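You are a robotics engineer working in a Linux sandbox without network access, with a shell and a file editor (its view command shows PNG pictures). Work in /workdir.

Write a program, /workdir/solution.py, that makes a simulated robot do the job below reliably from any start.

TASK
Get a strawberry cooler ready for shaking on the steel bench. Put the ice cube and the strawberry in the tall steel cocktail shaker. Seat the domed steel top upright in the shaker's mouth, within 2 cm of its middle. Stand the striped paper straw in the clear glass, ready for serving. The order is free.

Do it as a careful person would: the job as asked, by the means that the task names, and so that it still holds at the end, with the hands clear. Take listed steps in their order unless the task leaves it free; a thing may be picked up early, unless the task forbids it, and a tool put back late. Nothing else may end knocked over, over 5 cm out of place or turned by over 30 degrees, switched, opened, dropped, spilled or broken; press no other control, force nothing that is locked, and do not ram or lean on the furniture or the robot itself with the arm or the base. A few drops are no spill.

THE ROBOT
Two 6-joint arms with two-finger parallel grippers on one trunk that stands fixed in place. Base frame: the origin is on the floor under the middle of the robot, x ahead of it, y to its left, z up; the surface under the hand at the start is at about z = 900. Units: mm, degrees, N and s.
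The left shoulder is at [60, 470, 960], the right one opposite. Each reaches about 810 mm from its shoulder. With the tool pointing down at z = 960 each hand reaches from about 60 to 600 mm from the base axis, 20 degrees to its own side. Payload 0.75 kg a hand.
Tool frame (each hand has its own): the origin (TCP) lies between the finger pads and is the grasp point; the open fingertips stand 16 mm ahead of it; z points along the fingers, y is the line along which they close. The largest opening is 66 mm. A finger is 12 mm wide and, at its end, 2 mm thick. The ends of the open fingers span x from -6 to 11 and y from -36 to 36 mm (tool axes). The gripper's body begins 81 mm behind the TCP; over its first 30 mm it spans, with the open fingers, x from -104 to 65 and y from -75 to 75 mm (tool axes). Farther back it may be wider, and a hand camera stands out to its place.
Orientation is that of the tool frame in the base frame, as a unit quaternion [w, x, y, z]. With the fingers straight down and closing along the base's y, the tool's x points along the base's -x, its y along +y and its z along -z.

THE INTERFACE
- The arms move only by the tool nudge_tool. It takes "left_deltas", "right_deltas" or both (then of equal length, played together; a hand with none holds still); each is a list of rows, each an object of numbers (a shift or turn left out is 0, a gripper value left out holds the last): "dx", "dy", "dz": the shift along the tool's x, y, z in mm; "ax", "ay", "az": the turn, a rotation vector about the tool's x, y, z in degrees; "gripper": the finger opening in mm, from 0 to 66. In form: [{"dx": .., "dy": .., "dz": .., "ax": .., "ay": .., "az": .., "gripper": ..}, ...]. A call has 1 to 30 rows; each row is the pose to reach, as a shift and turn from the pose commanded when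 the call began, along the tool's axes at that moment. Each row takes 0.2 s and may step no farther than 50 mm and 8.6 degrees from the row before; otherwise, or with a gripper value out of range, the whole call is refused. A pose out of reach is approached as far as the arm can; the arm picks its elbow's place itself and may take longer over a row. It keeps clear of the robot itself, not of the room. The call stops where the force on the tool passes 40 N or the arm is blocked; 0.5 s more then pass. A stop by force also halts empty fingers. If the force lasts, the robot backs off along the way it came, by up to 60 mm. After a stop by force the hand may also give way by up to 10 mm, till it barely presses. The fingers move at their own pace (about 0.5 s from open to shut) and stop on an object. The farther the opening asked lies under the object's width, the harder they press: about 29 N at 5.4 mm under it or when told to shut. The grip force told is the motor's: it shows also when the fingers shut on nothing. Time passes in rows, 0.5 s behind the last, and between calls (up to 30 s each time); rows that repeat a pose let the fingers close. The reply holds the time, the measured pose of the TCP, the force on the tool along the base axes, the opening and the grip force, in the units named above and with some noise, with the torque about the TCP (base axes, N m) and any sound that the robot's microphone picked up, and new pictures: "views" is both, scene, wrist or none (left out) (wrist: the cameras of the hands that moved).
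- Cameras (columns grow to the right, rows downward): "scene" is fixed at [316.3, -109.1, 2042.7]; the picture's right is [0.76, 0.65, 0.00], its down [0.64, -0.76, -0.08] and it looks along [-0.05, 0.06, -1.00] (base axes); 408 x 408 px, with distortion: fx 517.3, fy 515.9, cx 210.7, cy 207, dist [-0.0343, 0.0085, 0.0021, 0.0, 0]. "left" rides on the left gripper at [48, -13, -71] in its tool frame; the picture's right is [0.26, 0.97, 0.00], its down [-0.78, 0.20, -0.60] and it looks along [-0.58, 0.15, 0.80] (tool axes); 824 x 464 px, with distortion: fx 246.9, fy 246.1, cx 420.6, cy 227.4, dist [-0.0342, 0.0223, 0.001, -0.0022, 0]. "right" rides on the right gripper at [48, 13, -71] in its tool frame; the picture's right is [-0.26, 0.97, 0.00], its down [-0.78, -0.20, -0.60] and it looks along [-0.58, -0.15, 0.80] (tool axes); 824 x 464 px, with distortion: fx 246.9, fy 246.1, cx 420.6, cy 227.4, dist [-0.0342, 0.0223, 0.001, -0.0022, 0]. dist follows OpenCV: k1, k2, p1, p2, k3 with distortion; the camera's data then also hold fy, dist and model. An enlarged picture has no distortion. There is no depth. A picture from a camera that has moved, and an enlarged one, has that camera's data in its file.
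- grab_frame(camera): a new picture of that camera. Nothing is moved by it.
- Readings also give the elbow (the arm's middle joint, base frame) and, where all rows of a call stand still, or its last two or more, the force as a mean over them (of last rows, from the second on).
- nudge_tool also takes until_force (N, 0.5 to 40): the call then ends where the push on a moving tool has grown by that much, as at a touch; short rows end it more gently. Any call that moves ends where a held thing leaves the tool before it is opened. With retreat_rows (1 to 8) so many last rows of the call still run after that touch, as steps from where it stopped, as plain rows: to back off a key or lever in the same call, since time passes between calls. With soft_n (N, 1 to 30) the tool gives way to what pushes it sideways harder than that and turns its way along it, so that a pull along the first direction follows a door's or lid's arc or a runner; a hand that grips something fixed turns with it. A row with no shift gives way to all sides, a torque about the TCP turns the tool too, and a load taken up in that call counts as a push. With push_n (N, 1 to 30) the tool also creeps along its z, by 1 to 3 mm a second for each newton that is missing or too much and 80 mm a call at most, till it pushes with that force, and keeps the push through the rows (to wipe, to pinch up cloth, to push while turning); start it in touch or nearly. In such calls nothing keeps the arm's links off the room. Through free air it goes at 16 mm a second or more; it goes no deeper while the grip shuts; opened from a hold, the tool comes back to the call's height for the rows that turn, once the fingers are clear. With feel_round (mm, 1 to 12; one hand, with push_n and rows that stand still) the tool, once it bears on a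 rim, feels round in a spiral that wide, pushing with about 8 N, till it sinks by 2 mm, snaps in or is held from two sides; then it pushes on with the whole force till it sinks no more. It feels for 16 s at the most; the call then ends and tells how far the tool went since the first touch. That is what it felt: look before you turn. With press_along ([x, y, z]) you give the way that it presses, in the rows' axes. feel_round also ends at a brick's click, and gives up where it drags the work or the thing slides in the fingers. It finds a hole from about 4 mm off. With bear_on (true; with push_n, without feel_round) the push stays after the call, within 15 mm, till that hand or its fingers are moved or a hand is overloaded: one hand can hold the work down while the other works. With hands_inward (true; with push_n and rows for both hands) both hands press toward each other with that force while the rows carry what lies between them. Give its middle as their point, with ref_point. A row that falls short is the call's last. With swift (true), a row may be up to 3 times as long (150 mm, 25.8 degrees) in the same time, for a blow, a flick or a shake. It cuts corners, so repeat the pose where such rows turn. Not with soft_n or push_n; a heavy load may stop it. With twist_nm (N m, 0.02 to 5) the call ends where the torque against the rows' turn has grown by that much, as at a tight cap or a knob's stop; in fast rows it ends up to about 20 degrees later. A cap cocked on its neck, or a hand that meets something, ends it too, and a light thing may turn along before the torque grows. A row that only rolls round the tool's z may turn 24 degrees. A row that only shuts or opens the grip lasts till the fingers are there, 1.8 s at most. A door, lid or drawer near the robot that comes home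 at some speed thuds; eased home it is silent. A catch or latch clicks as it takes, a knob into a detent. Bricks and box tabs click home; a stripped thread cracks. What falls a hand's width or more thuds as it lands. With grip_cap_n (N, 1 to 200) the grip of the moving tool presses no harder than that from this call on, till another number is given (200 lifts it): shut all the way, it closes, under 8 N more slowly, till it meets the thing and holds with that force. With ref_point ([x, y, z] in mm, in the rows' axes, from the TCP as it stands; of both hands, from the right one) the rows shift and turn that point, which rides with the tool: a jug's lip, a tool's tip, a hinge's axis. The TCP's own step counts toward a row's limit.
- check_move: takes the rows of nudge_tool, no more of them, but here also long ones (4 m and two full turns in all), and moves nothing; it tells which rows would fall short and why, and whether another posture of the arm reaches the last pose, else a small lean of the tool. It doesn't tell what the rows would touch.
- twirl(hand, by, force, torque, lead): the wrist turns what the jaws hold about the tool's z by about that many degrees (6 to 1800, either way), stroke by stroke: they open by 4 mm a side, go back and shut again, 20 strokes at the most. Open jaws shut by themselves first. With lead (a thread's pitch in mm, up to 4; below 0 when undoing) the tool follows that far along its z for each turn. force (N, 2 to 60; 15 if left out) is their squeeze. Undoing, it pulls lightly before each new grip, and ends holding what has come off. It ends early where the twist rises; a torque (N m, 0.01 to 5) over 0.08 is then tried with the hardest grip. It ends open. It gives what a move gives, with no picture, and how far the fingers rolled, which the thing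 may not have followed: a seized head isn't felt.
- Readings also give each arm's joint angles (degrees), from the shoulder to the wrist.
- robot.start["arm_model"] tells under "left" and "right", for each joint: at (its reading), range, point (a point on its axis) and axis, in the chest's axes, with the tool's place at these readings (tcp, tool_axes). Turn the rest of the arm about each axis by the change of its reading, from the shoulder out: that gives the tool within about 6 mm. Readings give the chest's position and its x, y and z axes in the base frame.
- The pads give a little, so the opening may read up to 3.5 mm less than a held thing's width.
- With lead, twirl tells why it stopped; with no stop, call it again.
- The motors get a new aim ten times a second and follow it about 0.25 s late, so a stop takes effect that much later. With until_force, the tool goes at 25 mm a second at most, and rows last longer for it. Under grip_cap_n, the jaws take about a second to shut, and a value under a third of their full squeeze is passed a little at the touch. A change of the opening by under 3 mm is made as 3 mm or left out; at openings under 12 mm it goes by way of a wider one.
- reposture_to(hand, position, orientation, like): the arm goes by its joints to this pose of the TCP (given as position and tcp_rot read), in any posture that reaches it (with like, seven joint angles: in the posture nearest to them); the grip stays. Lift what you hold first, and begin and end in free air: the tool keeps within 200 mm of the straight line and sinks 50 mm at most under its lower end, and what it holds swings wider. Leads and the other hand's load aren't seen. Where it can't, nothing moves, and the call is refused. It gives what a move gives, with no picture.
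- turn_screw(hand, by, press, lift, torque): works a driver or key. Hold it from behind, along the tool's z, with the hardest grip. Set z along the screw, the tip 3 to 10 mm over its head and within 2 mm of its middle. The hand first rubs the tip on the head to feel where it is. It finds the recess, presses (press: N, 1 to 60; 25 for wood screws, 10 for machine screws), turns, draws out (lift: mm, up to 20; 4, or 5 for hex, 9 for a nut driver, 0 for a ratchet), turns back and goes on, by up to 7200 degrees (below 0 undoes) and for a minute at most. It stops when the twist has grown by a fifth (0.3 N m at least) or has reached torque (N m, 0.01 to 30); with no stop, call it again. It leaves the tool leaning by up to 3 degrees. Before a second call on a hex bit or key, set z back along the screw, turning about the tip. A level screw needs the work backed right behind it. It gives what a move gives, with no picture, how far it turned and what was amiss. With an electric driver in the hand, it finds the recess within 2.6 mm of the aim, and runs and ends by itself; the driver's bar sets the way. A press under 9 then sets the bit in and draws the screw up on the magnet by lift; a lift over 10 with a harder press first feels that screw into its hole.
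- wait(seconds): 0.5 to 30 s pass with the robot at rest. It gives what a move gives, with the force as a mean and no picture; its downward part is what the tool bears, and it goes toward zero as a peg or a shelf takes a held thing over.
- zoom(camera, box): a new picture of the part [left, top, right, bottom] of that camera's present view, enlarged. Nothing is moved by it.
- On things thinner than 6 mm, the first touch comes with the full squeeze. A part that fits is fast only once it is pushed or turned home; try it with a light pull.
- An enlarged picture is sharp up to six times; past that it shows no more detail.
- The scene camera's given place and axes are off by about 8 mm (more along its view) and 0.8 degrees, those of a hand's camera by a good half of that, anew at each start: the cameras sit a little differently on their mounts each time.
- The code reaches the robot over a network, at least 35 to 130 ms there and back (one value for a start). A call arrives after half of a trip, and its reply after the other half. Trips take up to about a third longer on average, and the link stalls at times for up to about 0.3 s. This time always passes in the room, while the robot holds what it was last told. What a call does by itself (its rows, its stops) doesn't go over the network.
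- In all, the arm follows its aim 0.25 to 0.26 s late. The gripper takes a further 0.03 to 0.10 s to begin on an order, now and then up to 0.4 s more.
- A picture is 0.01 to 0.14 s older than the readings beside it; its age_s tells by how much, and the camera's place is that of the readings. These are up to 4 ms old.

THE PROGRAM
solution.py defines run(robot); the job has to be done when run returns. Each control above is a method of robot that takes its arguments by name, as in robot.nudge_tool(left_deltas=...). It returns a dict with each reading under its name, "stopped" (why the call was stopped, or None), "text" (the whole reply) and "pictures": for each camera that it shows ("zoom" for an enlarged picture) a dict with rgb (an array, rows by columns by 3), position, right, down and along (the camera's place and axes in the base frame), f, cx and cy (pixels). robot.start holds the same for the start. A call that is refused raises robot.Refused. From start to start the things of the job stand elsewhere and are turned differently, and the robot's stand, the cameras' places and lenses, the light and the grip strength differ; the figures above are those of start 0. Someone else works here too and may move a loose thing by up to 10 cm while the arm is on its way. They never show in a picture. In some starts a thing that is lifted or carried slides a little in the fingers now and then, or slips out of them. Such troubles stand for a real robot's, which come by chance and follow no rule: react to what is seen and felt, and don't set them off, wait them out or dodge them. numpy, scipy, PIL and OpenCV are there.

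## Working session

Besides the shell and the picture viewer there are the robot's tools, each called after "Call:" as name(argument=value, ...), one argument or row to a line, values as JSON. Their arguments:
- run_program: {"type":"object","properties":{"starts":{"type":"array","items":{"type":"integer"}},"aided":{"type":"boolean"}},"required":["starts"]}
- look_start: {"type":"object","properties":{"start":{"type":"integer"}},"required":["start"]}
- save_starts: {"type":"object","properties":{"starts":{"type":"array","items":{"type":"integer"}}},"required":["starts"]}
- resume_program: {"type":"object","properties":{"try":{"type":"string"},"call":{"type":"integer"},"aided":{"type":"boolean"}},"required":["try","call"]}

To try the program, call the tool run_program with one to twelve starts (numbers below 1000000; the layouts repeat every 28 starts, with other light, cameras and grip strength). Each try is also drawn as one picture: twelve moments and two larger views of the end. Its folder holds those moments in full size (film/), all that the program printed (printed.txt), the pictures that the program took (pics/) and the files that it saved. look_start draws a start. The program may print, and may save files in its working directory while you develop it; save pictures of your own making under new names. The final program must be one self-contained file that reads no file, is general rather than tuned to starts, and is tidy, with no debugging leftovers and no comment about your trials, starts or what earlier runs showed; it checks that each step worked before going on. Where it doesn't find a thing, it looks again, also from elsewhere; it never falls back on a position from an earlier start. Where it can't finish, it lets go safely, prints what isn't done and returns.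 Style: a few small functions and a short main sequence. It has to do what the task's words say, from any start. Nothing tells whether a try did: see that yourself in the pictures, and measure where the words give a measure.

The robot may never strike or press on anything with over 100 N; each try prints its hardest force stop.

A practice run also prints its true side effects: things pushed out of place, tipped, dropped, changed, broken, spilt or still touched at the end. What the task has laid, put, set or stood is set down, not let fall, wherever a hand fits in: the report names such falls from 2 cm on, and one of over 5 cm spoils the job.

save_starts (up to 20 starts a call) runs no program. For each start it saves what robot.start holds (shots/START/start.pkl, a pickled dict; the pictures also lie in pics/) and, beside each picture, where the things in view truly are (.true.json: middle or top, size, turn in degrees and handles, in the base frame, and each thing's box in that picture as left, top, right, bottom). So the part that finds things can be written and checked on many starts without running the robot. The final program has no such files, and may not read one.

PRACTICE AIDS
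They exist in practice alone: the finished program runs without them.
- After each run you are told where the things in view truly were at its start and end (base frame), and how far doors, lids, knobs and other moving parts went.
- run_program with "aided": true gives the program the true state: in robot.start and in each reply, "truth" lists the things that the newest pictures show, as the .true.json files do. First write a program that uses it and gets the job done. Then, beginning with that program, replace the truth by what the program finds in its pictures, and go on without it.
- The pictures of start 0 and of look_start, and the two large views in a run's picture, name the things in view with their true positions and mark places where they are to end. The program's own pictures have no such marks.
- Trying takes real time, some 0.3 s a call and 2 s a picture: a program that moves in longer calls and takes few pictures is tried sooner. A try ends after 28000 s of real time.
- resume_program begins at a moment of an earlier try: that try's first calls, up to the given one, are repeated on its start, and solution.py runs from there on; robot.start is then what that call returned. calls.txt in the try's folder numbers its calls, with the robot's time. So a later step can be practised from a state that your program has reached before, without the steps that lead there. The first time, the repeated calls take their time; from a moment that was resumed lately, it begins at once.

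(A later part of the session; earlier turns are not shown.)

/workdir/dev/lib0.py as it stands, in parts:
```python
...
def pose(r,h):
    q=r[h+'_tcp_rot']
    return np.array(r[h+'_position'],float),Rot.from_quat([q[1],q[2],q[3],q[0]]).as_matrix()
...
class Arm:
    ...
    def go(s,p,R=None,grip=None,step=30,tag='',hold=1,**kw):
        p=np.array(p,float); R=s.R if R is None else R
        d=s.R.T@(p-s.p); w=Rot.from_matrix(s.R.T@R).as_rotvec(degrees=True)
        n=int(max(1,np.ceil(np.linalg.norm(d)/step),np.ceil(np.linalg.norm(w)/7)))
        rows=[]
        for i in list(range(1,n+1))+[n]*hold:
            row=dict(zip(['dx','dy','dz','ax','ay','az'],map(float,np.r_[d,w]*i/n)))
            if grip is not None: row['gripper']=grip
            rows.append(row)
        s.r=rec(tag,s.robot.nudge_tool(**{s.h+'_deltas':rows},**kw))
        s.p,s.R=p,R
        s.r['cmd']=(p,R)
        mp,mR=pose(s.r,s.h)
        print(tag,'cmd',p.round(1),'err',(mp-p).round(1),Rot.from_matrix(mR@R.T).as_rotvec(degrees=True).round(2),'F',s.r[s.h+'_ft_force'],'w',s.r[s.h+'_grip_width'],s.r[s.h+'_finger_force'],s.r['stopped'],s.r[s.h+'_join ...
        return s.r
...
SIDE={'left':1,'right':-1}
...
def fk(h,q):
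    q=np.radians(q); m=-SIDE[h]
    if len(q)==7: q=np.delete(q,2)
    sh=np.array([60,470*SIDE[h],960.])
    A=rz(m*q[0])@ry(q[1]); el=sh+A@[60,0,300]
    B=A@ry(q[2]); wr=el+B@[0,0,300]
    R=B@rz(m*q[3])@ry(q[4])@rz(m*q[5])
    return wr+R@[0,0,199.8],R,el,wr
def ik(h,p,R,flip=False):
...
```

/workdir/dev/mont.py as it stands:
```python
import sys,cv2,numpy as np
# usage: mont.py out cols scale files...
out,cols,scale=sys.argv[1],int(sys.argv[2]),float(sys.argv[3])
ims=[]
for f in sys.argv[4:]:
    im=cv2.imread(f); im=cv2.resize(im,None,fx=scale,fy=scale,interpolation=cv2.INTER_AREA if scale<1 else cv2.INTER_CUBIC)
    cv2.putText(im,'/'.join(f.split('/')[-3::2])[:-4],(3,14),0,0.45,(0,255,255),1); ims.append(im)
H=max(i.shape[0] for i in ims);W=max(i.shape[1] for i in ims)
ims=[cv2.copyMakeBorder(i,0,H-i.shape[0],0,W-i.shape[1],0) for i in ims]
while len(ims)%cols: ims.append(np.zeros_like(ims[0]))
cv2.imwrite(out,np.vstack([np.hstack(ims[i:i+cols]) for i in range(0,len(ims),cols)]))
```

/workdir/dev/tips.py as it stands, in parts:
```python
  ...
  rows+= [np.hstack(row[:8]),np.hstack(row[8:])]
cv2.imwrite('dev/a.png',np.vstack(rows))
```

Call:
run_program(
  starts=[0,2,4,9,13,15],
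  aided=true,
)

```text
start 0: the program ran to its end; ended at 66 s after 34 calls; force stops 0; side effects: none; picture: runs/005_start0/film.png
truly, at the start (base frame, mm): ice cube middle [451.0, -231.0, 912.0], turned -171.0 degrees; cocktail shaker middle [448.0, -79.0, 971.0], turned 126.0 degrees; hulled strawberry middle [287.0, -161.0, 916.0], turned 33.0 degrees; shaker top middle [321.0, -303.0, 946.0], turned 89.0 degrees; paper straw middle [332.0, 4.0, 904.0], turned -93.0 degrees; water glass top [439.0, 130.0, 912.0], turned 150.0 degrees; probe thermometer middle [467.0, 393.0, 909.0], turned -93.0 degrees; mini oven temperature dial middle [566.0, -555.0, 1093.0], turned to 0.0 degrees (shut 0.0, open 270.0); mini oven timer dial middle [566.0, -555.0, 994.0], turned to 0.0 degrees (shut 0.0, open 270.0); mini oven door middle [591.0, -336.0, 1044.0], turned to -0.0 degrees (shut 0.0, open 88.0); microwave door middle [576.0, 303.0, 1051.0], turned to 0.0 degrees (shut 0.0, open 100.0); soup bowl middle [433.0, 795.0, 926.0], turned -92.0 degrees; water glass middle [439.0, 130.0, 949.0], turned 150.0 degrees
truly, at the end (base frame, mm): ice cube middle [451.0, -231.0, 912.0], turned -171.0 degrees; cocktail shaker middle [448.0, -79.0, 971.0], turned 126.0 degrees; hulled strawberry middle [287.0, -161.0, 916.0], turned 33.0 degrees; shaker top middle [321.0, -303.0, 946.0], turned 89.0 degrees; paper straw middle [332.0, 4.0, 904.0], turned -93.0 degrees; water glass top [439.0, 130.0, 912.0], turned 150.0 degrees; mini oven temperature dial middle [566.0, -555.0, 1093.0], turned to 0.0 degrees (shut 0.0, open 270.0); probe thermometer middle [467.0, 393.0, 909.0], turned -93.0 degrees; mini oven timer dial middle [566.0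, -555.0, 994.0], turned to 0.0 degrees (shut 0.0, open 270.0); mini oven door middle [591.0, -336.0, 1044.0], turned to -0.0 degrees (shut 0.0, open 88.0); microwave door middle [576.0, 303.0, 1051.0], turned to 0.0 degrees (shut 0.0, open 100.0); water glass middle [439.0, 130.0, 949.0], turned 150.0 degrees
truly, parts that move: mini oven temperature dial turns from 0 (shut) to 270 (open) degrees: 0 at the start, 0 to 0 on the way, 0 at the end; mini oven timer dial turns from 0 (shut) to 270 (open) degrees: 0 at the start, 0 to 0 on the way, 0 at the end; mini oven door turns from 0 (shut) to 88 (open) degrees: -0 at the start, -0 to -0 on the way, -0 at the end; microwave door turns from 0 (shut) to 100 (open) degrees: 0 at the start, 0 to 0 on the way, 0 at the end; microwave time dial turns from 0 (shut) to 330 (open) degrees: 0 at the start, 0 to 0 on the way, 0 at the end; microwave start button slides from 0 (shut) to 2 (open) mm: -0 at the start, -0 to -0 on the way, -0 at the end; microwave stop button slides from 0 (shut) to 2 (open) mm: -0 at the start, -0 to -0 on the way, -0 at the end
2.6] w 66.0 0.0 None [49.9, 11.8, 0.0, 61.2, -5.0, 105.2, 32.3]
x cmd [ 300. -300. 1190.] err [ 2.4  2.4 -4.6] [-0.75  0.2  -0.05] F [9.9, 8.4, 10.0] w 66.0 0.0 None [37.9, -13.1, 0.0, 80.3, -3.7, 103.9, 16.6]
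x cmd [ 300. -470. 1190.] err [ 0.4  0.7 -1.2] [0.   0.34 0.  ] F [-6.4, 0.3, -12.9] w 66.0 0.0 None [0.1, -17.2, 0.0, 82.7, 0.0, 114.9, 0.1]
x cmd [ 300.  300. 1190.] err [-1.5  3.1 -0.6] [ 0.66  0.33 -0.07] F [-8.0, 8.1, -13.3] w 66.0 0.0 None [37.2, -14.0, 0.0, 80.3, -3.3, 104.8, 16.0]
view cmd [ 269.5   32.1 1093.1] err [-0.5  2.5 -5.2] [ 1.04 -0.3   0.23] F [-11.2, 23.2, -14.5] w 66.0 0.1 None [64.7, 24.7, 0.0, 49.9, -0.9, 101.3, -11.3]
view cmd [ 267.1   78.  1140.8] err [  1.2  -4.4 -14.3] [ 2.17  0.36 -0.  ] F [8.9, -19.9, 12.1] w 66.0 0.0 None [65.9, 12.0, 0.0, 62.6, -8.2, 94.6, 22.0]
view cmd [ 289.5   92.  1100.1] err [-0.5  0.6 -3. ] [ 0.81 -0.11 -0.44] F [-9.8, 15.2, -9.7] w 66.0 0.1 None [60.5, 17.5, 0.0, 59.4, -3.9, 102.5, 76.6]
view cmd [ 269.5   78.9 1120.4] err [  1.5  -4.4 -14.2] [2.09 0.31 0.15] F [7.3, -17.5, 8.4] w 66.0 0.0 None [70.5, 12.9, 0.0, 66.8, -19.6, 93.1, 62.0]
view cmd [ 347.9  -12.7 1100.3] err [-2.5  0.2 -5.8] [ 1.11 -0.19  0.15] F [-14.5, 27.5, -16.5] w 66.0 0.1 None [63.6, 34.4, 0.0, 34.8, -11.9, 92.9, 16.2]
view cmd [ 364.9  120.5 1137.3] err [  3.1  -8.4 -14.5] [ 1.92  0.76 -0.46] F [13.0, -21.9, 11.7] w 66.0 0.1 None [57.0, 19.8, 0.0, 52.9, -18.7, 99.6, 72.8]
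view cmd [ 371.1  116.4 1141.1] err [-0.7 -1.5 -1.9] [ 0.62 -0.15  0.02] F [-13.8, 22.9, -17.9] w 66.0 0.1 None [57.0, 24.2, 0.0, 42.6, -20.6, 107.9, 69.2]
view cmd [ 372.3  104.1 1181.1] err [  3.2  -5.2 -17.7] [ 2.08  1.04 -0.01] F [-4.9, 4.7, -11.7] w 66.0 0.1 None [50.5, 18.7, 0.0, 46.1, -2.0, 96.9, 8.1]
view cmd [ 275.5  119.1 1109.1] err [  2.1  -3.9 -12.3] [ 1.82  0.45 -0.09] F [10.4, -16.8, 9.0] w 66.0 0.0 None [60.9, 5.9, 0.0, 76.1, -5.1, 89.7, 11.3]
view cmd [ 374.7   98.8 1183. ] err [-2.3 -0.2 -1.7] [ 0.88 -0.2   0.25] F [-16.5, 20.1, -20.7] w 66.0 0.1 None [51.0, 22.9, 0.0, 35.2, -2.8, 104.7, 1.9]
view cmd [ 272.7   66.4 1099.9] err [  2.7  -4.1 -14.7] [ 1.95  0.24 -0.19] F [8.8, -19.7, 8.8] w 66.0 0.1 None [67.6, 10.8, 0.0, 73.3, -12.7, 82.4, 24.6]
x cmd [ 300.  300. 1190.] err [  3.6  -3.4 -11.2] [ 1.22  0.82 -0.13] F [-1.2, -0.4, -11.0] w 66.0 0.0 None [37.8, -12.8, 0.0, 81.1, -3.6, 103.5, 16.4]
x cmd [ 300.  470. 1190.] err [-0.5 -1.6 -1.3] [ 0.11  0.23 -0.23] F [-7.3, -0.8, -12.6] w 66.0 0.0 None [0.5, -17.3, 0.0, 82.9, -0.1, 114.8, 0.2]

start 2: the program ran to its end; ended at 58 s after 34 calls; force stops 0; side effects: none; picture: runs/005_start2/film.png
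truly, at the start (base frame, mm): ice cube middle [285.0, -88.0, 912.0], turned 61.0 degrees; cocktail shaker middle [433.0, -48.0, 971.0], turned -111.0 degrees; hulled strawberry middle [294.0, 3.0, 916.0], turned -148.0 degrees; shaker top middle [332.0, -215.0, 946.0], turned -50.0 degrees; paper straw middle [300.0, 43.0, 904.0], turned -87.0 degrees; water glass top [409.0, 125.0, 912.0], turned -78.0 degrees; probe thermometer middle [392.0, 444.0, 909.0], turned -87.0 degrees; microwave door middle [510.0, 366.0, 1051.0], turned to 0.0 degrees (shut 0.0, open 100.0); mini oven temperature dial middle [591.0, -488.0, 1093.0], turned to 0.0 degrees (shut 0.0, open 270.0); mini oven timer dial middle [591.0, -488.0, 994.0], turned to 0.0 degrees (shut 0.0, open 270.0); mini oven door middle [594.0, -268.0, 1044.0], turned to -0.0 degrees (shut 0.0, open 88.0); microwave time dial middle [498.0, 120.0, 1057.0], turned to 0.0 degrees (shut 0.0, open 330.0); water glass middle [409.0, 125.0, 949.0], turned -78.0 degrees; soup bowl middle [315.0, 840.0, 926.0], turned -86.0 degrees
truly, at the end (base frame, mm): ice cube middle [285.0, -88.0, 912.0], turned 61.0 degrees; cocktail shaker middle [433.0, -48.0, 971.0], turned -111.0 degrees; hulled strawberry middle [294.0, 3.0, 916.0], turned -148.0 degrees; shaker top middle [332.0, -215.0, 946.0], turned -50.0 degrees; paper straw middle [300.0, 43.0, 904.0], turned -87.0 degrees; water glass top [409.0, 125.0, 912.0], turned -78.0 degrees; microwave door middle [510.0, 366.0, 1051.0], turned to 0.0 degrees (shut 0.0, open 100.0); probe thermometer middle [392.0, 444.0, 909.0], turned -87.0 degrees; mini oven temperature dial middle [591.0, -488.0, 1093.0], turned to 0.0 degrees (shut 0.0, open 270.0); mini oven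 timer dial middle [591.0, -488.0, 994.0], turned to 0.0 degrees (shut 0.0, open 270.0); mini oven door middle [594.0, -268.0, 1044.0], turned to -0.0 degrees (shut 0.0, open 88.0); microwave time dial middle [498.0, 120.0, 1057.0], turned to 0.0 degrees (shut 0.0, open 330.0); water glass middle [409.0, 125.0, 949.0], turned -78.0 degrees
truly, parts that move: microwave door turns from 0 (shut) to 100 (open) degrees: 0 at the start, 0 to 0 on the way, 0 at the end; mini oven temperature dial turns from 0 (shut) to 270 (open) degrees: 0 at the start, 0 to 0 on the way, 0 at the end; mini oven timer dial turns from 0 (shut) to 270 (open) degrees: 0 at the start, 0 to 0 on the way, 0 at the end; mini oven door turns from 0 (shut) to 88 (open) degrees: -0 at the start, -0 to -0 on the way, -0 at the end; microwave time dial turns from 0 (shut) to 330 (open) degrees: 0 at the start, 0 to 0 on the way, 0 at the end; microwave start button slides from 0 (shut) to 2 (open) mm: -0 at the start, -0 to -0 on the way, -0 at the end; microwave stop button slides from 0 (shut) to 2 (open) mm: -0 at the start, -0 to -0 on the way, -0 at the end; microwave turntable turns from 0 (shut) to 90 (open) degrees: 0 at the start, 0 to 0 on the way, 0 at the end
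.17 -0.11 -0.38] F [-7.5, -18.2, -7.8] w 66.0 0.1 None [64.8, 25.0, 0.0, 50.9, -3.8, 89.7, 0.7]
x cmd [ 300. -300. 1190.] err [ 0.8  5.5 -4.8] [-1.07  0.49  0.38] F [5.5, 5.3, 0.8] w 66.0 0.1 None [38.5, -12.8, 0.0, 79.9, -3.6, 104.4, 16.8]
x cmd [ 300. -470. 1190.] err [0.5 2.  0.6] [-0.11  0.   -0.11] F [-8.7, 1.8, -11.7] w 66.0 0.1 None [0.6, -17.2, 0.0, 82.3, -0.1, 114.9, 0.5]
x cmd [ 300.  300. 1190.] err [-4.2  1.9  0.4] [0.52 0.24 0.03] F [-7.9, 7.8, -11.2] w 66.0 0.1 None [37.7, -14.2, 0.0, 80.3, -3.4, 105.0, 16.6]
view cmd [ 296.3  107.5 1113.5] err [-1.1  2.5 -0.7] [1.02 0.23 0.04] F [-7.1, 14.3, -9.2] w 66.0 0.1 None [61.7, 8.5, 0.0, 70.2, -10.5, 92.1, 41.4]
view cmd [ 316.   107.9 1118.2] err [-1.5 -0.  -1.1] [ 0.51 -0.44 -0.1 ] F [-13.6, 18.2, -15.1] w 66.0 0.1 None [55.0, 22.8, 0.0, 47.0, -0.3, 113.1, 18.7]
view cmd [ 326.4  154.  1134.6] err [  2.9  -4.2 -11.9] [ 1.85  0.8  -0.12] F [11.8, -14.9, 8.8] w 66.0 0.2 None [49.1, 7.4, 0.0, 69.1, 1.8, 95.2, -3.1]
view cmd [ 282.5   54.2 1167.3] err [ 0.2  1.8 -3.2] [ 0.56 -0.43 -0.03] F [-7.2, 20.6, -15.3] w 66.0 0.0 None [66.4, 15.4, 0.0, 51.3, -11.1, 96.6, 18.1]
view cmd [ 324.7  128.  1133.4] err [-2.  -2.2  1.7] [-0.03 -0.64 -0.5 ] F [-3.0, 5.6, -1.5] w 66.0 0.0 None [54.4, 17.1, 0.0, 52.4, -4.1, 108.5, 59.3]
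view cmd [ 265.3  138.9 1150.8] err [  4.5  -8.4 -14.1] [ 1.69  0.54 -0.28] F [13.0, -18.4, 10.3] w 66.0 0.1 None [54.9, 16.3, 0.0, 53.8, 7.7, 117.0, 62.4]
view cmd [ 317.6  121.2 1175.5] err [  2.3  -6.7 -12.6] [1.88 0.77 0.04] F [12.9, -16.9, 13.2] w 66.0 0.1 None [53.4, 8.8, 0.0, 60.2, 0.9, 94.9, -13.3]
view cmd [ 236.    77.3 1118.7] err [-1.1  1.3 -2.8] [ 0.52 -0.35 -0.12] F [-7.3, 20.6, -14.3] w 66.0 0.2 None [66.2, 20.3, 0.0, 51.4, -0.5, 112.9, -2.1]
view cmd [ 286.6   49.5 1179.1] err [-1. -2. -9.] [ 1.35 -0.03 -0.21] F [-5.1, 13.4, -11.8] w 66.0 0.1 None [67.0, 20.2, 0.0, 42.6, -12.5, 101.8, 25.6]
view cmd [ 320.5   75.2 1135.3] err [-3.3 -1.4 -0.6] [ 0.21 -0.37 -0.2 ] F [-4.9, 6.4, -2.7] w 66.0 0.0 None [58.0, 23.2, 0.0, 43.2, -2.3, 106.5, 27.5]
view cmd [ 235.6  134.6 1118.3] err [  2.2  -2.6 -11.2] [1.86 0.46 0.28] F [10.1, -18.3, 8.9] w 66.0 0.0 None [62.5, 8.2, 0.0, 70.6, -0.5, 105.2, -4.9]
x cmd [ 300.  300. 1190.] err [ 1.5 -5.1 -4.9] [ 0.75  0.54 -0.64] F [10.8, -9.2, 9.5] w 66.0 0.0 None [38.1, -12.8, 0.0, 79.9, -3.3, 104.3, 16.3]
x cmd [ 300.  470. 1190.] err [ 0.3 -1.  -2. ] [-0.23  0.23 -0.11] F [5.1, -1.0, 1.6] w 66.0 0.1 None [0.1, -17.3, 0.0, 83.0, 0.2, 114.6, 0.0]

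start 4: the program ran to its end; ended at 57 s after 34 calls; force stops 0; side effects: none; picture: runs/005_start4/film.png
truly, at the start (base frame, mm): ice cube middle [348.0, -112.0, 912.0], turned 109.0 degrees; cocktail shaker middle [483.0, -66.0, 971.0], turned 77.0 degrees; hulled strawberry middle [397.0, -72.0, 916.0], turned -136.0 degrees; shaker top middle [416.0, -236.0, 946.0], turned 81.0 degrees; paper straw middle [348.0, 45.0, 904.0], turned -85.0 degrees; water glass top [425.0, 178.0, 912.0], turned -56.0 degrees; probe thermometer middle [430.0, 448.0, 909.0], turned -85.0 degrees; microwave door middle [550.0, 373.0, 1051.0], turned to 0.0 degrees (shut 0.0, open 100.0); mini oven temperature dial middle [652.0, -479.0, 1093.0], turned to 0.0 degrees (shut 0.0, open 270.0); water glass middle [425.0, 178.0, 949.0], turned -56.0 degrees; mini oven timer dial middle [652.0, -479.0, 994.0], turned to 0.0 degrees (shut 0.0, open 270.0); mini oven door middle [649.0, -258.0, 1044.0], turned to -0.0 degrees (shut 0.0, open 88.0); microwave time dial middle [544.0, 127.0, 1057.0], turned to 0.0 degrees (shut 0.0, open 330.0); soup bowl middle [344.0, 842.0, 926.0], turned -84.0 degrees
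truly, at the end (base frame, mm): ice cube middle [348.0, -112.0, 912.0], turned 109.0 degrees; cocktail shaker middle [483.0, -66.0, 971.0], turned 77.0 degrees; hulled strawberry middle [397.0, -72.0, 916.0], turned -136.0 degrees; shaker top middle [416.0, -236.0, 946.0], turned 81.0 degrees; paper straw middle [348.0, 45.0, 904.0], turned -85.0 degrees; water glass top [425.0, 178.0, 912.0], turned -56.0 degrees; probe thermometer middle [430.0, 448.0, 909.0], turned -85.0 degrees; microwave door middle [550.0, 373.0, 1051.0], turned to 0.0 degrees (shut 0.0, open 100.0); mini oven temperature dial middle [652.0, -479.0, 1093.0], turned to 0.0 degrees (shut 0.0, open 270.0); mini oven timer dial middle [652.0, -479.0, 994.0], turned to 0.0 degrees (shut 0.0, open 270.0); water glass middle [425.0, 178.0, 949.0], turned -56.0 degrees; mini oven door middle [649.0, -258.0, 1044.0], turned to -0.0 degrees (shut 0.0, open 88.0); microwave time dial middle [544.0, 127.0, 1057.0], turned to 0.0 degrees (shut 0.0, open 330.0)
truly, parts that move: microwave door turns from 0 (shut) to 100 (open) degrees: 0 at the start, 0 to 0 on the way, 0 at the end; mini oven temperature dial turns from 0 (shut) to 270 (open) degrees: 0 at the start, 0 to 0 on the way, 0 at the end; mini oven timer dial turns from 0 (shut) to 270 (open) degrees: 0 at the start, 0 to 0 on the way, 0 at the end; mini oven door turns from 0 (shut) to 88 (open) degrees: -0 at the start, -0 to -0 on the way, -0 at the end; microwave time dial turns from 0 (shut) to 330 (open) degrees: 0 at the start, 0 to 0 on the way, 0 at the end; microwave start button slides from 0 (shut) to 2 (open) mm: -0 at the start, -0 to -0 on the way, -0 at the end; microwave stop button slides from 0 (shut) to 2 (open) mm: -0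 at the start, -0 to -0 on the way, -0 at the end; microwave turntable turns from 0 (shut) to 90 (open) degrees: 0 at the start, 0 to 0 on the way, 0 at the end
.4 ] F [11.6, 16.1, 7.5] w 66.0 0.1 None [54.8, 7.5, 0.0, 79.2, 1.2, 75.6, -4.2]
x cmd [ 300. -300. 1190.] err [ 1.3  4.  -7.3] [-1.29  1.15  0.25] F [-1.0, 1.1, -9.8] w 66.0 0.0 None [38.2, -12.5, 0.0, 80.1, -3.6, 104.6, 16.7]
x cmd [ 300. -470. 1190.] err [-1.2 -0.3 -1. ] [ 0.    0.11 -0.23] F [-8.0, 1.0, -14.1] w 66.0 0.0 None [-0.1, -17.5, 0.0, 83.0, 0.0, 114.7, 0.1]
x cmd [ 300.  300. 1190.] err [-3.2 -1.1 -3.1] [0.77 0.31 0.05] F [-7.9, 6.3, -12.2] w 66.0 0.1 None [38.3, -13.9, 0.0, 80.6, -3.7, 104.4, 17.1]
view cmd [ 310.4   63.7 1160.5] err [-1.3 -0.3 -2.6] [ 0.85 -0.32  0.14] F [-9.8, 21.6, -16.2] w 66.0 0.1 None [63.2, 19.0, 0.0, 46.8, -11.5, 100.0, 26.1]
view cmd [ 391.   112.1 1147.4] err [-1.1 -2.  -2.9] [ 0.42  0.08 -0.55] F [-15.8, 23.1, -19.3] w 66.0 0.0 None [54.2, 30.0, 0.0, 31.2, -18.0, 111.7, 51.7]
view cmd [ 312.6  141.9 1111.1] err [  3.7  -2.2 -12.7] [1.9  0.53 0.38] F [12.5, -17.0, 9.3] w 66.0 0.1 None [55.4, 11.6, 0.0, 67.9, -6.8, 99.3, 52.8]
view cmd [ 300.   116.5 1116.2] err [ 1.1  2.6 -3.6] [ 0.85 -0.36  0.46] F [-10.0, 16.4, -13.4] w 66.0 0.1 None [57.4, 13.3, 0.0, 62.6, -4.1, 101.9, 51.1]
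view cmd [ 306.   100.6 1143.7] err [  1.8  -5.3 -13.3] [2.04 0.41 0.31] F [10.2, -18.1, 11.5] w 66.0 0.0 None [58.7, 5.9, 0.0, 71.5, -4.9, 83.2, 20.2]
view cmd [ 329.   102.2 1131.3] err [-2.   0.1 -3.6] [ 0.5  -0.09 -0.15] F [-11.2, 15.5, -14.4] w 66.0 0.1 None [54.6, 12.0, 0.0, 62.3, -1.3, 92.7, 2.8]
view cmd [ 390.6  144.5 1141.4] err [-0.1 -2.1 -2.7] [ 0.75  0.07 -0.38] F [-16.9, 18.3, -17.9] w 66.0 0.1 None [47.6, 23.2, 0.0, 42.5, -6.9, 108.9, 52.5]
view cmd [ 338.1  122.8 1120.3] err [  5.2  -3.  -14.7] [1.83 0.64 0.52] F [14.7, -19.6, 12.7] w 66.0 0.0 None [52.8, 16.7, 0.0, 59.0, -4.2, 99.6, 28.6]
view cmd [ 355.7  120.5 1121.5] err [  3.   -3.5 -14.6] [1.89 0.72 0.16] F [5.9, -8.4, 1.1] w 66.0 0.1 None [47.7, 12.5, 0.0, 65.8, 4.7, 88.6, -5.8]
view cmd [ 391.7  126.9 1090.5] err [  2.4  -3.1 -11.9] [ 1.44  0.76 -0.28] F [12.3, -13.6, 8.6] w 66.0 0.0 None [48.6, 11.4, 0.0, 74.1, -6.5, 75.8, 22.5]
view cmd [ 330.    60.5 1118.5] err [ 1.1  1.  -2.4] [ 0.75 -0.34  0.09] F [-14.5, 24.3, -17.9] w 66.0 0.0 None [57.8, 31.0, 0.0, 33.7, -3.7, 111.4, 23.6]
x cmd [ 300.  300. 1190.] err [ 4.8 -4.4 -5.1] [ 0.79  0.31 -0.17] F [10.1, -9.5, 9.9] w 66.0 0.0 None [37.8, -12.5, 0.0, 79.7, -3.6, 104.0, 16.4]
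x cmd [ 300.  470. 1190.] err [ 0.4 -0.3  0.9] [0.23 0.11 0.11] F [-7.0, -1.8, -12.6] w 66.0 0.1 None [0.2, -17.1, 0.0, 82.3, -0.2, 115.0, 0.2]

start 9: the program ran to its end; ended at 59 s after 34 calls; force stops 0; side effects: none; picture: runs/005_start9/film.png
truly, at the start (base frame, mm): ice cube middle [308.0, -213.0, 912.0], turned 41.0 degrees; cocktail shaker middle [489.0, -112.0, 971.0], turned -148.0 degrees; hulled strawberry middle [408.0, -205.0, 916.0], turned 19.0 degrees; shaker top middle [398.0, -318.0, 946.0], turned -143.0 degrees; paper straw middle [368.0, 2.0, 904.0], turned -96.0 degrees; water glass top [502.0, 143.0, 912.0], turned 13.0 degrees; mini oven temperature dial middle [573.0, -569.0, 1093.0], turned to 0.0 degrees (shut 0.0, open 270.0); probe thermometer middle [522.0, 383.0, 909.0], turned -96.0 degrees; mini oven timer dial middle [573.0, -569.0, 994.0], turned to 0.0 degrees (shut 0.0, open 270.0); mini oven door middle [610.0, -351.0, 1044.0], turned to -0.0 degrees (shut 0.0, open 88.0); microwave door middle [626.0, 288.0, 1051.0], turned to 0.0 degrees (shut 0.0, open 100.0); water glass middle [502.0, 143.0, 949.0], turned 13.0 degrees; soup bowl middle [508.0, 786.0, 926.0], turned -95.0 degrees
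truly, at the end (base frame, mm): ice cube middle [308.0, -213.0, 912.0], turned 41.0 degrees; cocktail shaker middle [489.0, -112.0, 971.0], turned -148.0 degrees; hulled strawberry middle [408.0, -205.0, 916.0], turned 19.0 degrees; shaker top middle [398.0, -318.0, 946.0], turned -143.0 degrees; paper straw middle [368.0, 2.0, 904.0], turned -96.0 degrees; water glass top [502.0, 143.0, 912.0], turned 13.0 degrees; mini oven temperature dial middle [573.0, -569.0, 1093.0], turned to 0.0 degrees (shut 0.0, open 270.0); probe thermometer middle [522.0, 383.0, 909.0], turned -96.0 degrees; mini oven timer dial middle [573.0, -569.0, 994.0], turned to 0.0 degrees (shut 0.0, open 270.0); mini oven door middle [610.0, -351.0, 1044.0], turned to -0.0 degrees (shut 0.0, open 88.0); microwave door middle [626.0, 288.0, 1051.0], turned to 0.0 degrees (shut 0.0, open 100.0)
truly, parts that move: mini oven temperature dial turns from 0 (shut) to 270 (open) degrees: 0 at the start, 0 to 0 on the way, 0 at the end; mini oven timer dial turns from 0 (shut) to 270 (open) degrees: 0 at the start, 0 to 0 on the way, 0 at the end; mini oven door turns from 0 (shut) to 88 (open) degrees: -0 at the start, -0 to -0 on the way, -0 at the end; microwave door turns from 0 (shut) to 100 (open) degrees: 0 at the start, 0 to 0 on the way, 0 at the end; microwave time dial turns from 0 (shut) to 330 (open) degrees: 0 at the start, 0 to 0 on the way, 0 at the end; microwave start button slides from 0 (shut) to 2 (open) mm: -0 at the start, -0 to -0 on the way, -0 at the end; microwave stop button slides from 0 (shut) to 2 (open) mm: -0 at the start, -0 to -0 on the way, -0 at the end
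.34] F [11.5, 13.7, 10.7] w 66.0 0.0 None [53.1, -2.6, 0.0, 82.5, -4.6, 82.8, 3.8]
x cmd [ 300. -300. 1190.] err [  3.    4.3 -10. ] [-1.37  0.9   0.37] F [1.1, 1.7, -7.4] w 66.0 0.0 None [38.1, -12.6, 0.0, 80.7, -3.7, 103.9, 16.4]
x cmd [ 300. -470. 1190.] err [ 1.6  1.2 -2.1] [0.   0.11 0.  ] F [0.6, 1.1, -3.3] w 66.0 0.1 None [0.2, -17.1, 0.0, 82.8, 0.0, 114.5, 0.2]
x cmd [ 300.  300. 1190.] err [-3.6  1.3 -0.9] [ 0.65  0.21 -0.18] F [-9.5, 8.3, -13.3] w 66.0 0.1 None [37.9, -14.1, 0.0, 80.4, -3.6, 104.8, 16.5]
view cmd [ 350.6  100.4 1094.5] err [ 0.8  1.3 -2.1] [ 0.71 -0.24  0.06] F [-16.9, 22.6, -16.3] w 66.0 0.0 None [51.8, 27.1, 0.0, 45.0, -0.5, 109.5, 21.4]
view cmd [ 342.4  116.6 1147.1] err [  4.   -4.2 -14.7] [ 2.29  0.88 -0.14] F [14.7, -18.4, 14.0] w 66.0 0.1 None [53.9, 9.8, 0.0, 65.3, -6.0, 88.0, 27.7]
view cmd [ 369.1   94.  1090.4] err [-1.2  0.5 -2.6] [ 0.77 -0.24 -0.21] F [-14.6, 16.1, -12.9] w 66.0 0.2 None [49.5, 16.7, 0.0, 63.5, 2.8, 86.3, 0.4]
view cmd [ 333.1  103.7 1109.1] err [  4.7  -5.  -14.1] [1.65 0.41 0.49] F [13.6, -16.4, 6.4] w 66.0 0.0 None [52.4, 13.4, 0.0, 66.6, 1.9, 88.3, -25.2]
view cmd [ 374.5  119.7 1176.1] err [-2.3 -1.6 -1.8] [ 0.78  0.11 -0.48] F [-17.8, 20.8, -23.0] w 66.0 0.1 None [50.5, 24.0, 0.0, 33.9, -5.3, 110.6, 23.0]
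view cmd [ 312.1   78.  1098.6] err [2.8 0.4 2. ] [-0.   -0.97  0.1 ] F [3.6, -3.9, 7.9] w 66.0 0.1 None [55.5, 31.6, 0.0, 35.9, 3.9, 117.6, 46.7]
view cmd [ 356.1  102.5 1093.5] err [-1.   0.2 -1.7] [ 0.89 -0.2  -0.23] F [-21.4, 21.7, -15.7] w 66.0 0.1 None [47.2, 32.8, 0.0, 36.2, 10.6, 117.2, 61.6]
view cmd [ 329.1   49.7 1099.7] err [  2.7  -5.1 -19.7] [ 2.61  0.93 -0.08] F [12.7, -25.7, 11.6] w 66.0 0.0 None [62.9, 29.7, 0.0, 44.4, -14.3, 101.5, 59.7]
view cmd [ 301.8  100.7 1158.3] err [  1.4  -7.4 -20.2] [ 2.66  0.61 -0.53] F [-1.9, 1.2, -10.9] w 66.0 0.1 None [60.6, 24.2, 0.0, 40.8, -8.6, 115.2, 66.4]
view cmd [ 396.1  102.9 1159.1] err [-2.1 -1.8 -6.4] [1.4  0.41 0.03] F [-14.9, 14.7, -14.7] w 66.0 0.1 None [49.9, 23.7, 0.0, 39.8, -5.3, 100.8, 17.1]
view cmd [ 354.1  111.3 1106.7] err [  3.5  -3.8 -15.5] [2.09 0.95 0.31] F [13.7, -18.0, 10.4] w 66.0 0.0 None [53.9, 11.0, 0.0, 71.7, -7.7, 81.2, 7.1]
x cmd [ 300.  300. 1190.] err [ 4.8 -4.8 -7.7] [ 1.45  0.65 -0.36] F [5.2, -5.1, -1.1] w 66.0 0.1 None [38.1, -12.3, 0.0, 80.0, -4.0, 104.1, 16.4]
x cmd [ 300.  470. 1190.] err [-0.7 -1.1 -2.3] [0.11 0.34 0.11] F [-7.4, -1.6, -13.4] w 66.0 0.1 None [0.4, -17.5, 0.0, 83.2, -0.1, 114.6, 0.4]

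start 13: the program ran to its end; ended at 66 s after 34 calls; force stops 0; side effects: none; picture: runs/005_start13/film.png
truly, at the start (base frame, mm): ice cube middle [333.0, -18.0, 912.0], turned 110.0 degrees; cocktail shaker middle [509.0, -82.0, 971.0], turned -109.0 degrees; hulled strawberry middle [341.0, -164.0, 916.0], turned -104.0 degrees; shaker top middle [474.0, -223.0, 946.0], turned 93.0 degrees; paper straw middle [377.0, 55.0, 904.0], turned -91.0 degrees; water glass top [442.0, 156.0, 912.0], turned 108.0 degrees; probe thermometer middle [497.0, 448.0, 909.0], turned -91.0 degrees; mini oven temperature dial middle [631.0, -495.0, 1093.0], turned to 0.0 degrees (shut 0.0, open 270.0); microwave door middle [609.0, 363.0, 1051.0], turned to 0.0 degrees (shut 0.0, open 100.0); mini oven timer dial middle [631.0, -495.0, 994.0], turned to 0.0 degrees (shut 0.0, open 270.0); water glass middle [442.0, 156.0, 949.0], turned 108.0 degrees; mini oven door middle [649.0, -275.0, 1044.0], turned to -0.0 degrees (shut 0.0, open 88.0)
truly, at the end (base frame, mm): ice cube middle [333.0, -18.0, 912.0], turned 110.0 degrees; cocktail shaker middle [569.0, -32.0, 971.0], turned -113.0 degrees; hulled strawberry middle [341.0, -164.0, 916.0], turned -104.0 degrees; shaker top middle [474.0, -223.0, 946.0], turned 93.0 degrees; paper straw middle [377.0, 55.0, 904.0], turned -91.0 degrees; water glass top [442.0, 156.0, 912.0], turned 108.0 degrees; probe thermometer middle [497.0, 448.0, 909.0], turned -91.0 degrees; mini oven temperature dial middle [631.0, -495.0, 1093.0], turned to 0.0 degrees (shut 0.0, open 270.0); microwave door middle [609.0, 363.0, 1051.0], turned to 0.0 degrees (shut 0.0, open 100.0); mini oven timer dial middle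 [631.0, -495.0, 994.0], turned to 0.0 degrees (shut 0.0, open 270.0); mini oven door middle [649.0, -275.0, 1044.0], turned to -0.0 degrees (shut 0.0, open 88.0); water glass middle [442.0, 156.0, 949.0], turned 108.0 degrees
truly, parts that move: mini oven temperature dial turns from 0 (shut) to 270 (open) degrees: 0 at the start, 0 to 0 on the way, 0 at the end; microwave door turns from 0 (shut) to 100 (open) degrees: 0 at the start, 0 to 0 on the way, 0 at the end; mini oven timer dial turns from 0 (shut) to 270 (open) degrees: 0 at the start, 0 to 0 on the way, 0 at the end; mini oven door turns from 0 (shut) to 88 (open) degrees: -0 at the start, -0 to -0 on the way, -0 at the end; microwave time dial turns from 0 (shut) to 330 (open) degrees: 0 at the start, 0 to 0 on the way, 0 at the end; microwave start button slides from 0 (shut) to 2 (open) mm: -0 at the start, -0 to -0 on the way, -0 at the end; microwave stop button slides from 0 (shut) to 2 (open) mm: -0 at the start, -0 to -0 on the way, -0 at the end
-0.56  0.11 -0.16] F [-16.7, -17.7, -14.2] w 66.0 0.0 None [46.7, 22.2, 0.0, 51.2, -3.0, 94.1, 7.0]
x cmd [ 300. -300. 1190.] err [ 3.4  5.5 -4.4] [-0.94  0.39  0.39] F [9.4, 9.0, 10.6] w 66.0 0.1 None [38.1, -12.4, 0.0, 79.4, -3.6, 104.3, 16.4]
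x cmd [ 300. -470. 1190.] err [ 0.8  1.3 -2.2] [-0.23  0.46  0.23] F [-0.6, 1.6, -4.7] w 66.0 0.1 None [0.4, -17.0, 0.0, 82.8, -0.2, 114.8, 0.1]
x cmd [ 300.  300. 1190.] err [-3.   2.2 -1.2] [0.77 0.32 0.07] F [-8.1, 8.8, -12.9] w 66.0 0.1 None [37.6, -14.0, 0.0, 80.4, -3.5, 104.9, 16.5]
view cmd [ 340.2  142.4 1091.5] err [-1.1  4.3 -3.3] [0.88 0.15 0.32] F [-11.3, 13.8, -8.5] w 66.0 0.0 None [48.3, 8.1, 0.0, 74.8, 1.9, 89.0, -25.3]
view cmd [ 327.9  145.2 1129.1] err [-0.   1.1 -2.6] [ 0.87  0.07 -0.15] F [-12.9, 17.6, -15.0] w 66.0 0.1 None [50.9, 14.3, 0.0, 58.2, -1.2, 106.8, 12.2]
view cmd [ 371.5  161.1 1121.6] err [  3.4  -3.  -12.9] [1.81 0.96 0.04] F [10.4, -12.0, 5.4] w 66.0 0.0 None [43.7, 11.0, 0.0, 67.1, 2.2, 92.1, -0.4]
view cmd [ 373.7  126.7 1120.6] err [-0.5  0.9 -2.5] [ 0.62  0.11 -0.12] F [-9.8, 17.1, -10.5] w 66.0 0.1 None [56.5, 17.5, 0.0, 58.0, -21.3, 97.6, 74.6]
view cmd [ 395.5  172.9 1137.1] err [-1.6 -0.7 -1.7] [ 0.59 -0.17 -0.17] F [-17.0, 16.6, -17.1] w 66.0 0.1 None [45.6, 19.6, 0.0, 48.9, -9.1, 108.2, 55.1]
view cmd [ 413.1   64.6 1133.6] err [ 0.6  1.2 -3.5] [1.11 0.04 0.29] F [-18.5, 20.6, -17.7] w 66.0 0.1 None [48.1, 29.9, 0.0, 34.7, 1.9, 96.6, 4.7]
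view cmd [ 398.1   50.5 1094.2] err [2.3 1.1 0.2] [ 0.49 -0.39  0.32] F [6.1, -5.3, 9.4] w 66.0 0.0 None [49.6, 29.6, 0.0, 42.0, 3.5, 92.5, -28.0]
view cmd [ 333.9   48.5 1098.5] err [ 1.6 -0.4 -3.5] [ 0.8  -0.21  0.04] F [5.3, -10.8, 10.9] w 66.0 0.1 None [62.3, 35.7, 0.0, 30.7, -14.8, 112.0, 71.9]
view cmd [ 387.1  155.3 1133.7] err [  5.1  -6.1 -15.6] [1.47 0.82 0.14] F [16.8, -17.0, 10.1] w 66.0 0.0 None [44.6, 20.0, 0.0, 51.4, -1.4, 103.2, 9.7]
view cmd [ 315.6  145.7 1106.7] err [ 2.7 -2.4 -2.2] [ 0.33 -0.61  0.33] F [6.7, -7.3, 6.9] w 66.0 0.2 None [52.9, 19.7, 0.0, 54.9, -2.7, 114.1, -10.3]
view cmd [ 336.6  154.2 1179.2] err [  3.8  -5.9 -18.3] [ 2.59  1.37 -0.12] F [0.8, 1.6, -10.2] w 66.0 0.0 None [54.2, 15.7, 0.0, 49.9, -12.1, 110.2, 49.7]
x cmd [ 300.  300. 1190.] err [ 3.2 -4.7 -5.2] [ 0.93  0.51 -0.06] F [10.8, -9.0, 12.6] w 66.0 0.1 None [38.0, -12.6, 0.0, 79.8, -3.6, 104.2, 16.7]
x cmd [ 300.  470. 1190.] err [ 2.5  0.  -2.8] [0.11 0.   0.23] F [3.5, -0.8, 0.1] w 66.0 0.0 None [0.1, -17.1, 0.0, 83.0, -0.1, 114.1, 0.2]

start 15: the program ran to its end; ended at 60 s after 34 calls; force stops 0; side effects: none; picture: runs/005_start15/film.png
truly, at the start (base frame, mm): ice cube middle [474.0, -166.0, 912.0], turned 19.0 degrees; cocktail shaker middle [500.0, -78.0, 971.0], turned 14.0 degrees; hulled strawberry middle [412.0, -75.0, 916.0], turned -174.0 degrees; shaker top middle [380.0, -217.0, 946.0], turned -177.0 degrees; paper straw middle [383.0, 17.0, 904.0], turned -93.0 degrees; water glass top [444.0, 127.0, 912.0], turned -15.0 degrees; probe thermometer middle [516.0, 407.0, 909.0], turned -93.0 degrees; mini oven temperature dial middle [620.0, -540.0, 1093.0], turned to 0.0 degrees (shut 0.0, open 270.0); mini oven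 timer dial middle [620.0, -540.0, 994.0], turned to 0.0 degrees (shut 0.0, open 270.0); microwave door middle [625.0, 318.0, 1051.0], turned to 0.0 degrees (shut 0.0, open 100.0); mini oven door middle [644.0, -321.0, 1044.0], turned to -0.0 degrees (shut 0.0, open 88.0); water glass middle [444.0, 127.0, 949.0], turned -15.0 degrees
truly, at the end (base frame, mm): ice cube middle [474.0, -166.0, 912.0], turned 19.0 degrees; cocktail shaker middle [500.0, -78.0, 971.0], turned 14.0 degrees; hulled strawberry middle [412.0, -75.0, 916.0], turned -174.0 degrees; shaker top middle [380.0, -217.0, 946.0], turned -177.0 degrees; paper straw middle [383.0, 17.0, 904.0], turned -93.0 degrees; water glass top [444.0, 127.0, 912.0], turned -15.0 degrees; probe thermometer middle [516.0, 407.0, 909.0], turned -93.0 degrees; mini oven temperature dial middle [620.0, -540.0, 1093.0], turned to 0.0 degrees (shut 0.0, open 270.0); mini oven timer dial middle [620.0, -540.0, 994.0], turned to 0.0 degrees (shut 0.0, open 270.0); microwave door middle [625.0, 318.0, 1051.0], turned to 0.0 degrees (shut 0.0, open 100.0); mini oven door middle [644.0, -321.0, 1044.0], turned to -0.0 degrees (shut 0.0, open 88.0); water glass middle [444.0, 127.0, 949.0], turned -15.0 degrees
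truly, parts that move: mini oven temperature dial turns from 0 (shut) to 270 (open) degrees: 0 at the start, 0 to 0 on the way, 0 at the end; mini oven timer dial turns from 0 (shut) to 270 (open) degrees: 0 at the start, 0 to 0 on the way, 0 at the end; microwave door turns from 0 (shut) to 100 (open) degrees: 0 at the start, 0 to 0 on the way, 0 at the end; mini oven door turns from 0 (shut) to 88 (open) degrees: -0 at the start, -0 to -0 on the way, -0 at the end; microwave time dial turns from 0 (shut) to 330 (open) degrees: 0 at the start, 0 to 0 on the way, 0 at the end; microwave start button slides from 0 (shut) to 2 (open) mm: -0 at the start, -0 to -0 on the way, -0 at the end; microwave stop button slides from 0 (shut) to 2 (open) mm: -0 at the start, -0 to -0 on the way, -0 at the end
 -0.27] F [13.7, 16.7, 9.4] w 66.0 0.1 None [47.7, 7.4, 0.0, 74.6, -2.5, 79.3, 16.6]
x cmd [ 300. -300. 1190.] err [ 4.5  3.7 -5.5] [-0.93  0.51  0.06] F [7.9, 7.0, 5.6] w 66.0 0.1 None [37.6, -12.4, 0.0, 79.7, -3.5, 104.2, 16.3]
x cmd [ 300. -470. 1190.] err [ 0.8 -0.5 -1.8] [0.11 0.34 0.23] F [-7.4, 1.7, -13.6] w 66.0 0.1 None [-0.2, -17.0, 0.0, 82.7, 0.1, 114.8, -0.4]
x cmd [ 300.  300. 1190.] err [-4.7  0.3 -1.9] [ 0.53  0.23 -0.08] F [-7.8, 7.3, -11.7] w 66.0 0.1 None [38.0, -14.3, 0.0, 80.8, -3.4, 104.5, 16.8]
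view cmd [ 363.4  112.5 1103. ] err [-0.1  3.6 -3.3] [1.17 0.16 0.31] F [-11.3, 15.9, -10.5] w 66.0 0.0 None [50.9, 12.9, 0.0, 66.7, -3.4, 87.2, 8.0]
view cmd [ 361.   101.7 1105.6] err [ 0.7  2.1 -3.5] [0.56 0.08 0.05] F [-12.5, 17.8, -13.3] w 66.0 0.1 None [52.6, 16.4, 0.0, 60.8, -5.0, 91.3, 19.8]
view cmd [ 333.9   81.7 1144.2] err [ 0.4  1.5 -1.6] [ 0.85 -0.03  0.14] F [-12.0, 20.3, -16.6] w 66.0 0.1 None [57.3, 19.3, 0.0, 48.4, -6.4, 100.5, 19.9]
view cmd [ 349.3   93.1 1111. ] err [-0.9 -0.5 -2.2] [ 0.83 -0.35 -0.58] F [-16.4, 21.9, -16.4] w 66.0 0.1 None [53.8, 27.8, 0.0, 40.6, -3.1, 110.6, 65.2]
view cmd [ 391.3   78.1 1132.5] err [  1.8  -4.7 -18.1] [ 2.3   1.04 -0.01] F [3.3, -5.5, -0.5] w 66.0 0.0 None [52.5, 27.2, 0.0, 41.9, -6.6, 97.1, 7.6]
view cmd [ 371.7  101.8 1143.5] err [  3.6  -4.8 -19.4] [ 2.13  1.17 -0.07] F [-1.4, 3.9, -9.4] w 66.0 0.0 None [53.6, 26.8, 0.0, 39.8, -9.7, 106.3, 32.8]
view cmd [ 413.5  119.6 1138.5] err [  3.3  -5.4 -15.4] [1.88 0.93 0.25] F [16.0, -17.2, 12.4] w 66.0 0.1 None [44.8, 21.8, 0.0, 49.0, 0.4, 93.5, 6.0]
view cmd [ 402.6   95.5 1096.1] err [ 0.5  0.5 -3.3] [ 0.7  -0.   -0.42] F [-16.3, 22.8, -14.6] w 66.0 0.1 None [52.3, 28.6, 0.0, 43.6, -12.5, 100.4, 49.8]
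view cmd [ 424.2  129.8 1124.5] err [-0.5 -0.8 -3.9] [0.83 0.17 0.06] F [-21.5, 19.0, -17.9] w 66.0 0.1 None [42.1, 28.5, 0.0, 37.4, 2.7, 105.6, -4.2]
view cmd [ 383.6   64.7 1125. ] err [  4.4  -4.3 -20.2] [ 2.21  1.14 -0.17] F [17.9, -23.4, 14.5] w 66.0 0.1 None [53.7, 26.1, 0.0, 45.8, -6.3, 92.5, 3.1]
view cmd [ 331.5  135.9 1093.9] err [  0.4  -4.  -13. ] [ 1.95  0.49 -0.26] F [11.1, -16.7, 8.4] w 66.0 0.1 None [52.3, 9.4, 0.0, 74.4, -2.4, 88.2, 20.2]
x cmd [ 300.  300. 1190.] err [ 3.2 -6.8 -9.1] [1.11 0.95 0.08] F [-0.4, -1.1, -9.7] w 66.0 0.0 None [38.2, -12.3, 0.0, 80.3, -3.5, 104.0, 17.1]
x cmd [ 300.  470. 1190.] err [ 0.7 -0.6 -2.5] [ 0.23  0.23 -0.23] F [-8.5, -0.9, -12.9] w 66.0 0.1 None [0.3, -17.2, 0.0, 83.0, -0.2, 114.5, 0.0]
```

```bash
cd /workdir; cat > dev/t.py <<'E'
import sys,glob; sys.path.insert(0,'dev')
from lib0 import *
import PIL
D=[]
for f in sorted(glob.glob('runs/005_*/log.pkl')):
    L=pickle.load(open(f,'rb')); prev={h:np.array(L[0][1][h+'_joint angles']) for h in SIDE}
    for tag,r in L:
        if 'cmd' not in r: continue
        p,R=r['cmd']; h=min(SIDE,key=lambda h:np.linalg.norm(pose(r,h)[0]-p))
        qc=ik(h,p,R); qm=ik(h,*pose(r,h)); 
        _,_,el,wr=fk(h,qm); sh=np.array([60,470*SIDE[h],960])
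        rad=lambda x:np.hypot(*(x-sh)[:2])
        D.append(np.r_[qc-prev[h],qm-qc,rad(wr),rad(wr)-rad(el),int(f.split('start')[1].split('/')[0]),SIDE[h]]); prev[h]=qc
D=np.array(D)
im=np.full((700,1500,3),255,np.uint8)
for k,j in enumerate([0,1,3,4,5,6]):
    ox,oy=250+500*(k%3),175+350*(k//3)
    cv2.line(im,(ox-240,oy),(ox+240,oy),(0,0,0));cv2.line(im,(ox,oy-170),(ox,oy+170),(0,0,0))
    for y in(-2,-1,1,2): cv2.line(im,(ox-240,oy-y*80),(ox+240,oy-y*80),(200,200,200))
    cv2.putText(im,f'joint{j+1}',(ox-230,oy-140),0,.6,(0,0,0))
    for d in D:
        t=np.clip((d[14]-250)/300,0,1)
        cv2.circle(im,(int(ox+np.clip(d[j]*12,-240,240)),int(oy-d[7+j]*80)),2,(int(255*(1-t)),0,int(255*t)),-1)
cv2.imwrite('dev/a.png',im)
for j in [0,1,3,4,5,6]:
    m=np.abs(D[:,j])>3
    A=np.c_[np.sign(D[m,j]),np.ones(m.sum()),D[m,14]/500 if j==1 else D[m,15]/300,np.sign(D[m,j])*D[m,14]/500]
    x=np.linalg.lstsq(A,D[m,7+j],rcond=None)[0]; print(j+1,x.round(2),(A@x-D[m,7+j]).std().round(2))
E
python3 dev/t.py; P=runs/005_start; python3 dev/mont.py dev/b.png 3 0.66 ${P}2/pics/0{08,10,12,22,24,26}_*t.png ${P}9/pics/0{08,10,22}_*t.png ${P}15/pics/0{08,10,22}_*t.png
```

```text
1 [ 0.04  0.28  0.06 -0.23] 0.2
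2 [ 0.44 -1.27  2.79 -1.78] 0.32
4 [ 0.08  1.13 -1.17 -0.51] 0.54
5 [ 0.24  0.91 -1.57 -0.43] 0.17
6 [-0.25  0.13  0.04  0.07] 0.32
7 [ 0.29  0.37 -0.26 -0.6 ] 0.2[ WARN:0@0.024] global loadsave.cpp:275 findDecoder imread_('runs/005_start2/pics/010_*t.png'): can't open/read file: check file path/integrity
Traceback (most recent call last):
  File "/workdir/dev/mont.py", line 6, in <module>
    im=cv2.imread(f); im=cv2.resize(im,None,fx=scale,fy=scale,interpolation=cv2.INTER_AREA if scale<1 else cv2.INTER_CUBIC)
                         ~~~~~~~~~~^^^^^^^^^^^^^^^^^^^^^^^^^^^^^^^^^^^^^^^^^^^^^^^^^^^^^^^^^^^^^^^^^^^^^^^^^^^^^^^^^^^^^^^^
cv2.error: OpenCV(4.12.0) /io/opencv/modules/imgproc/src/resize.cpp:4208: error: (-215:Assertion failed) !ssize.empty() in function 'resize'
```

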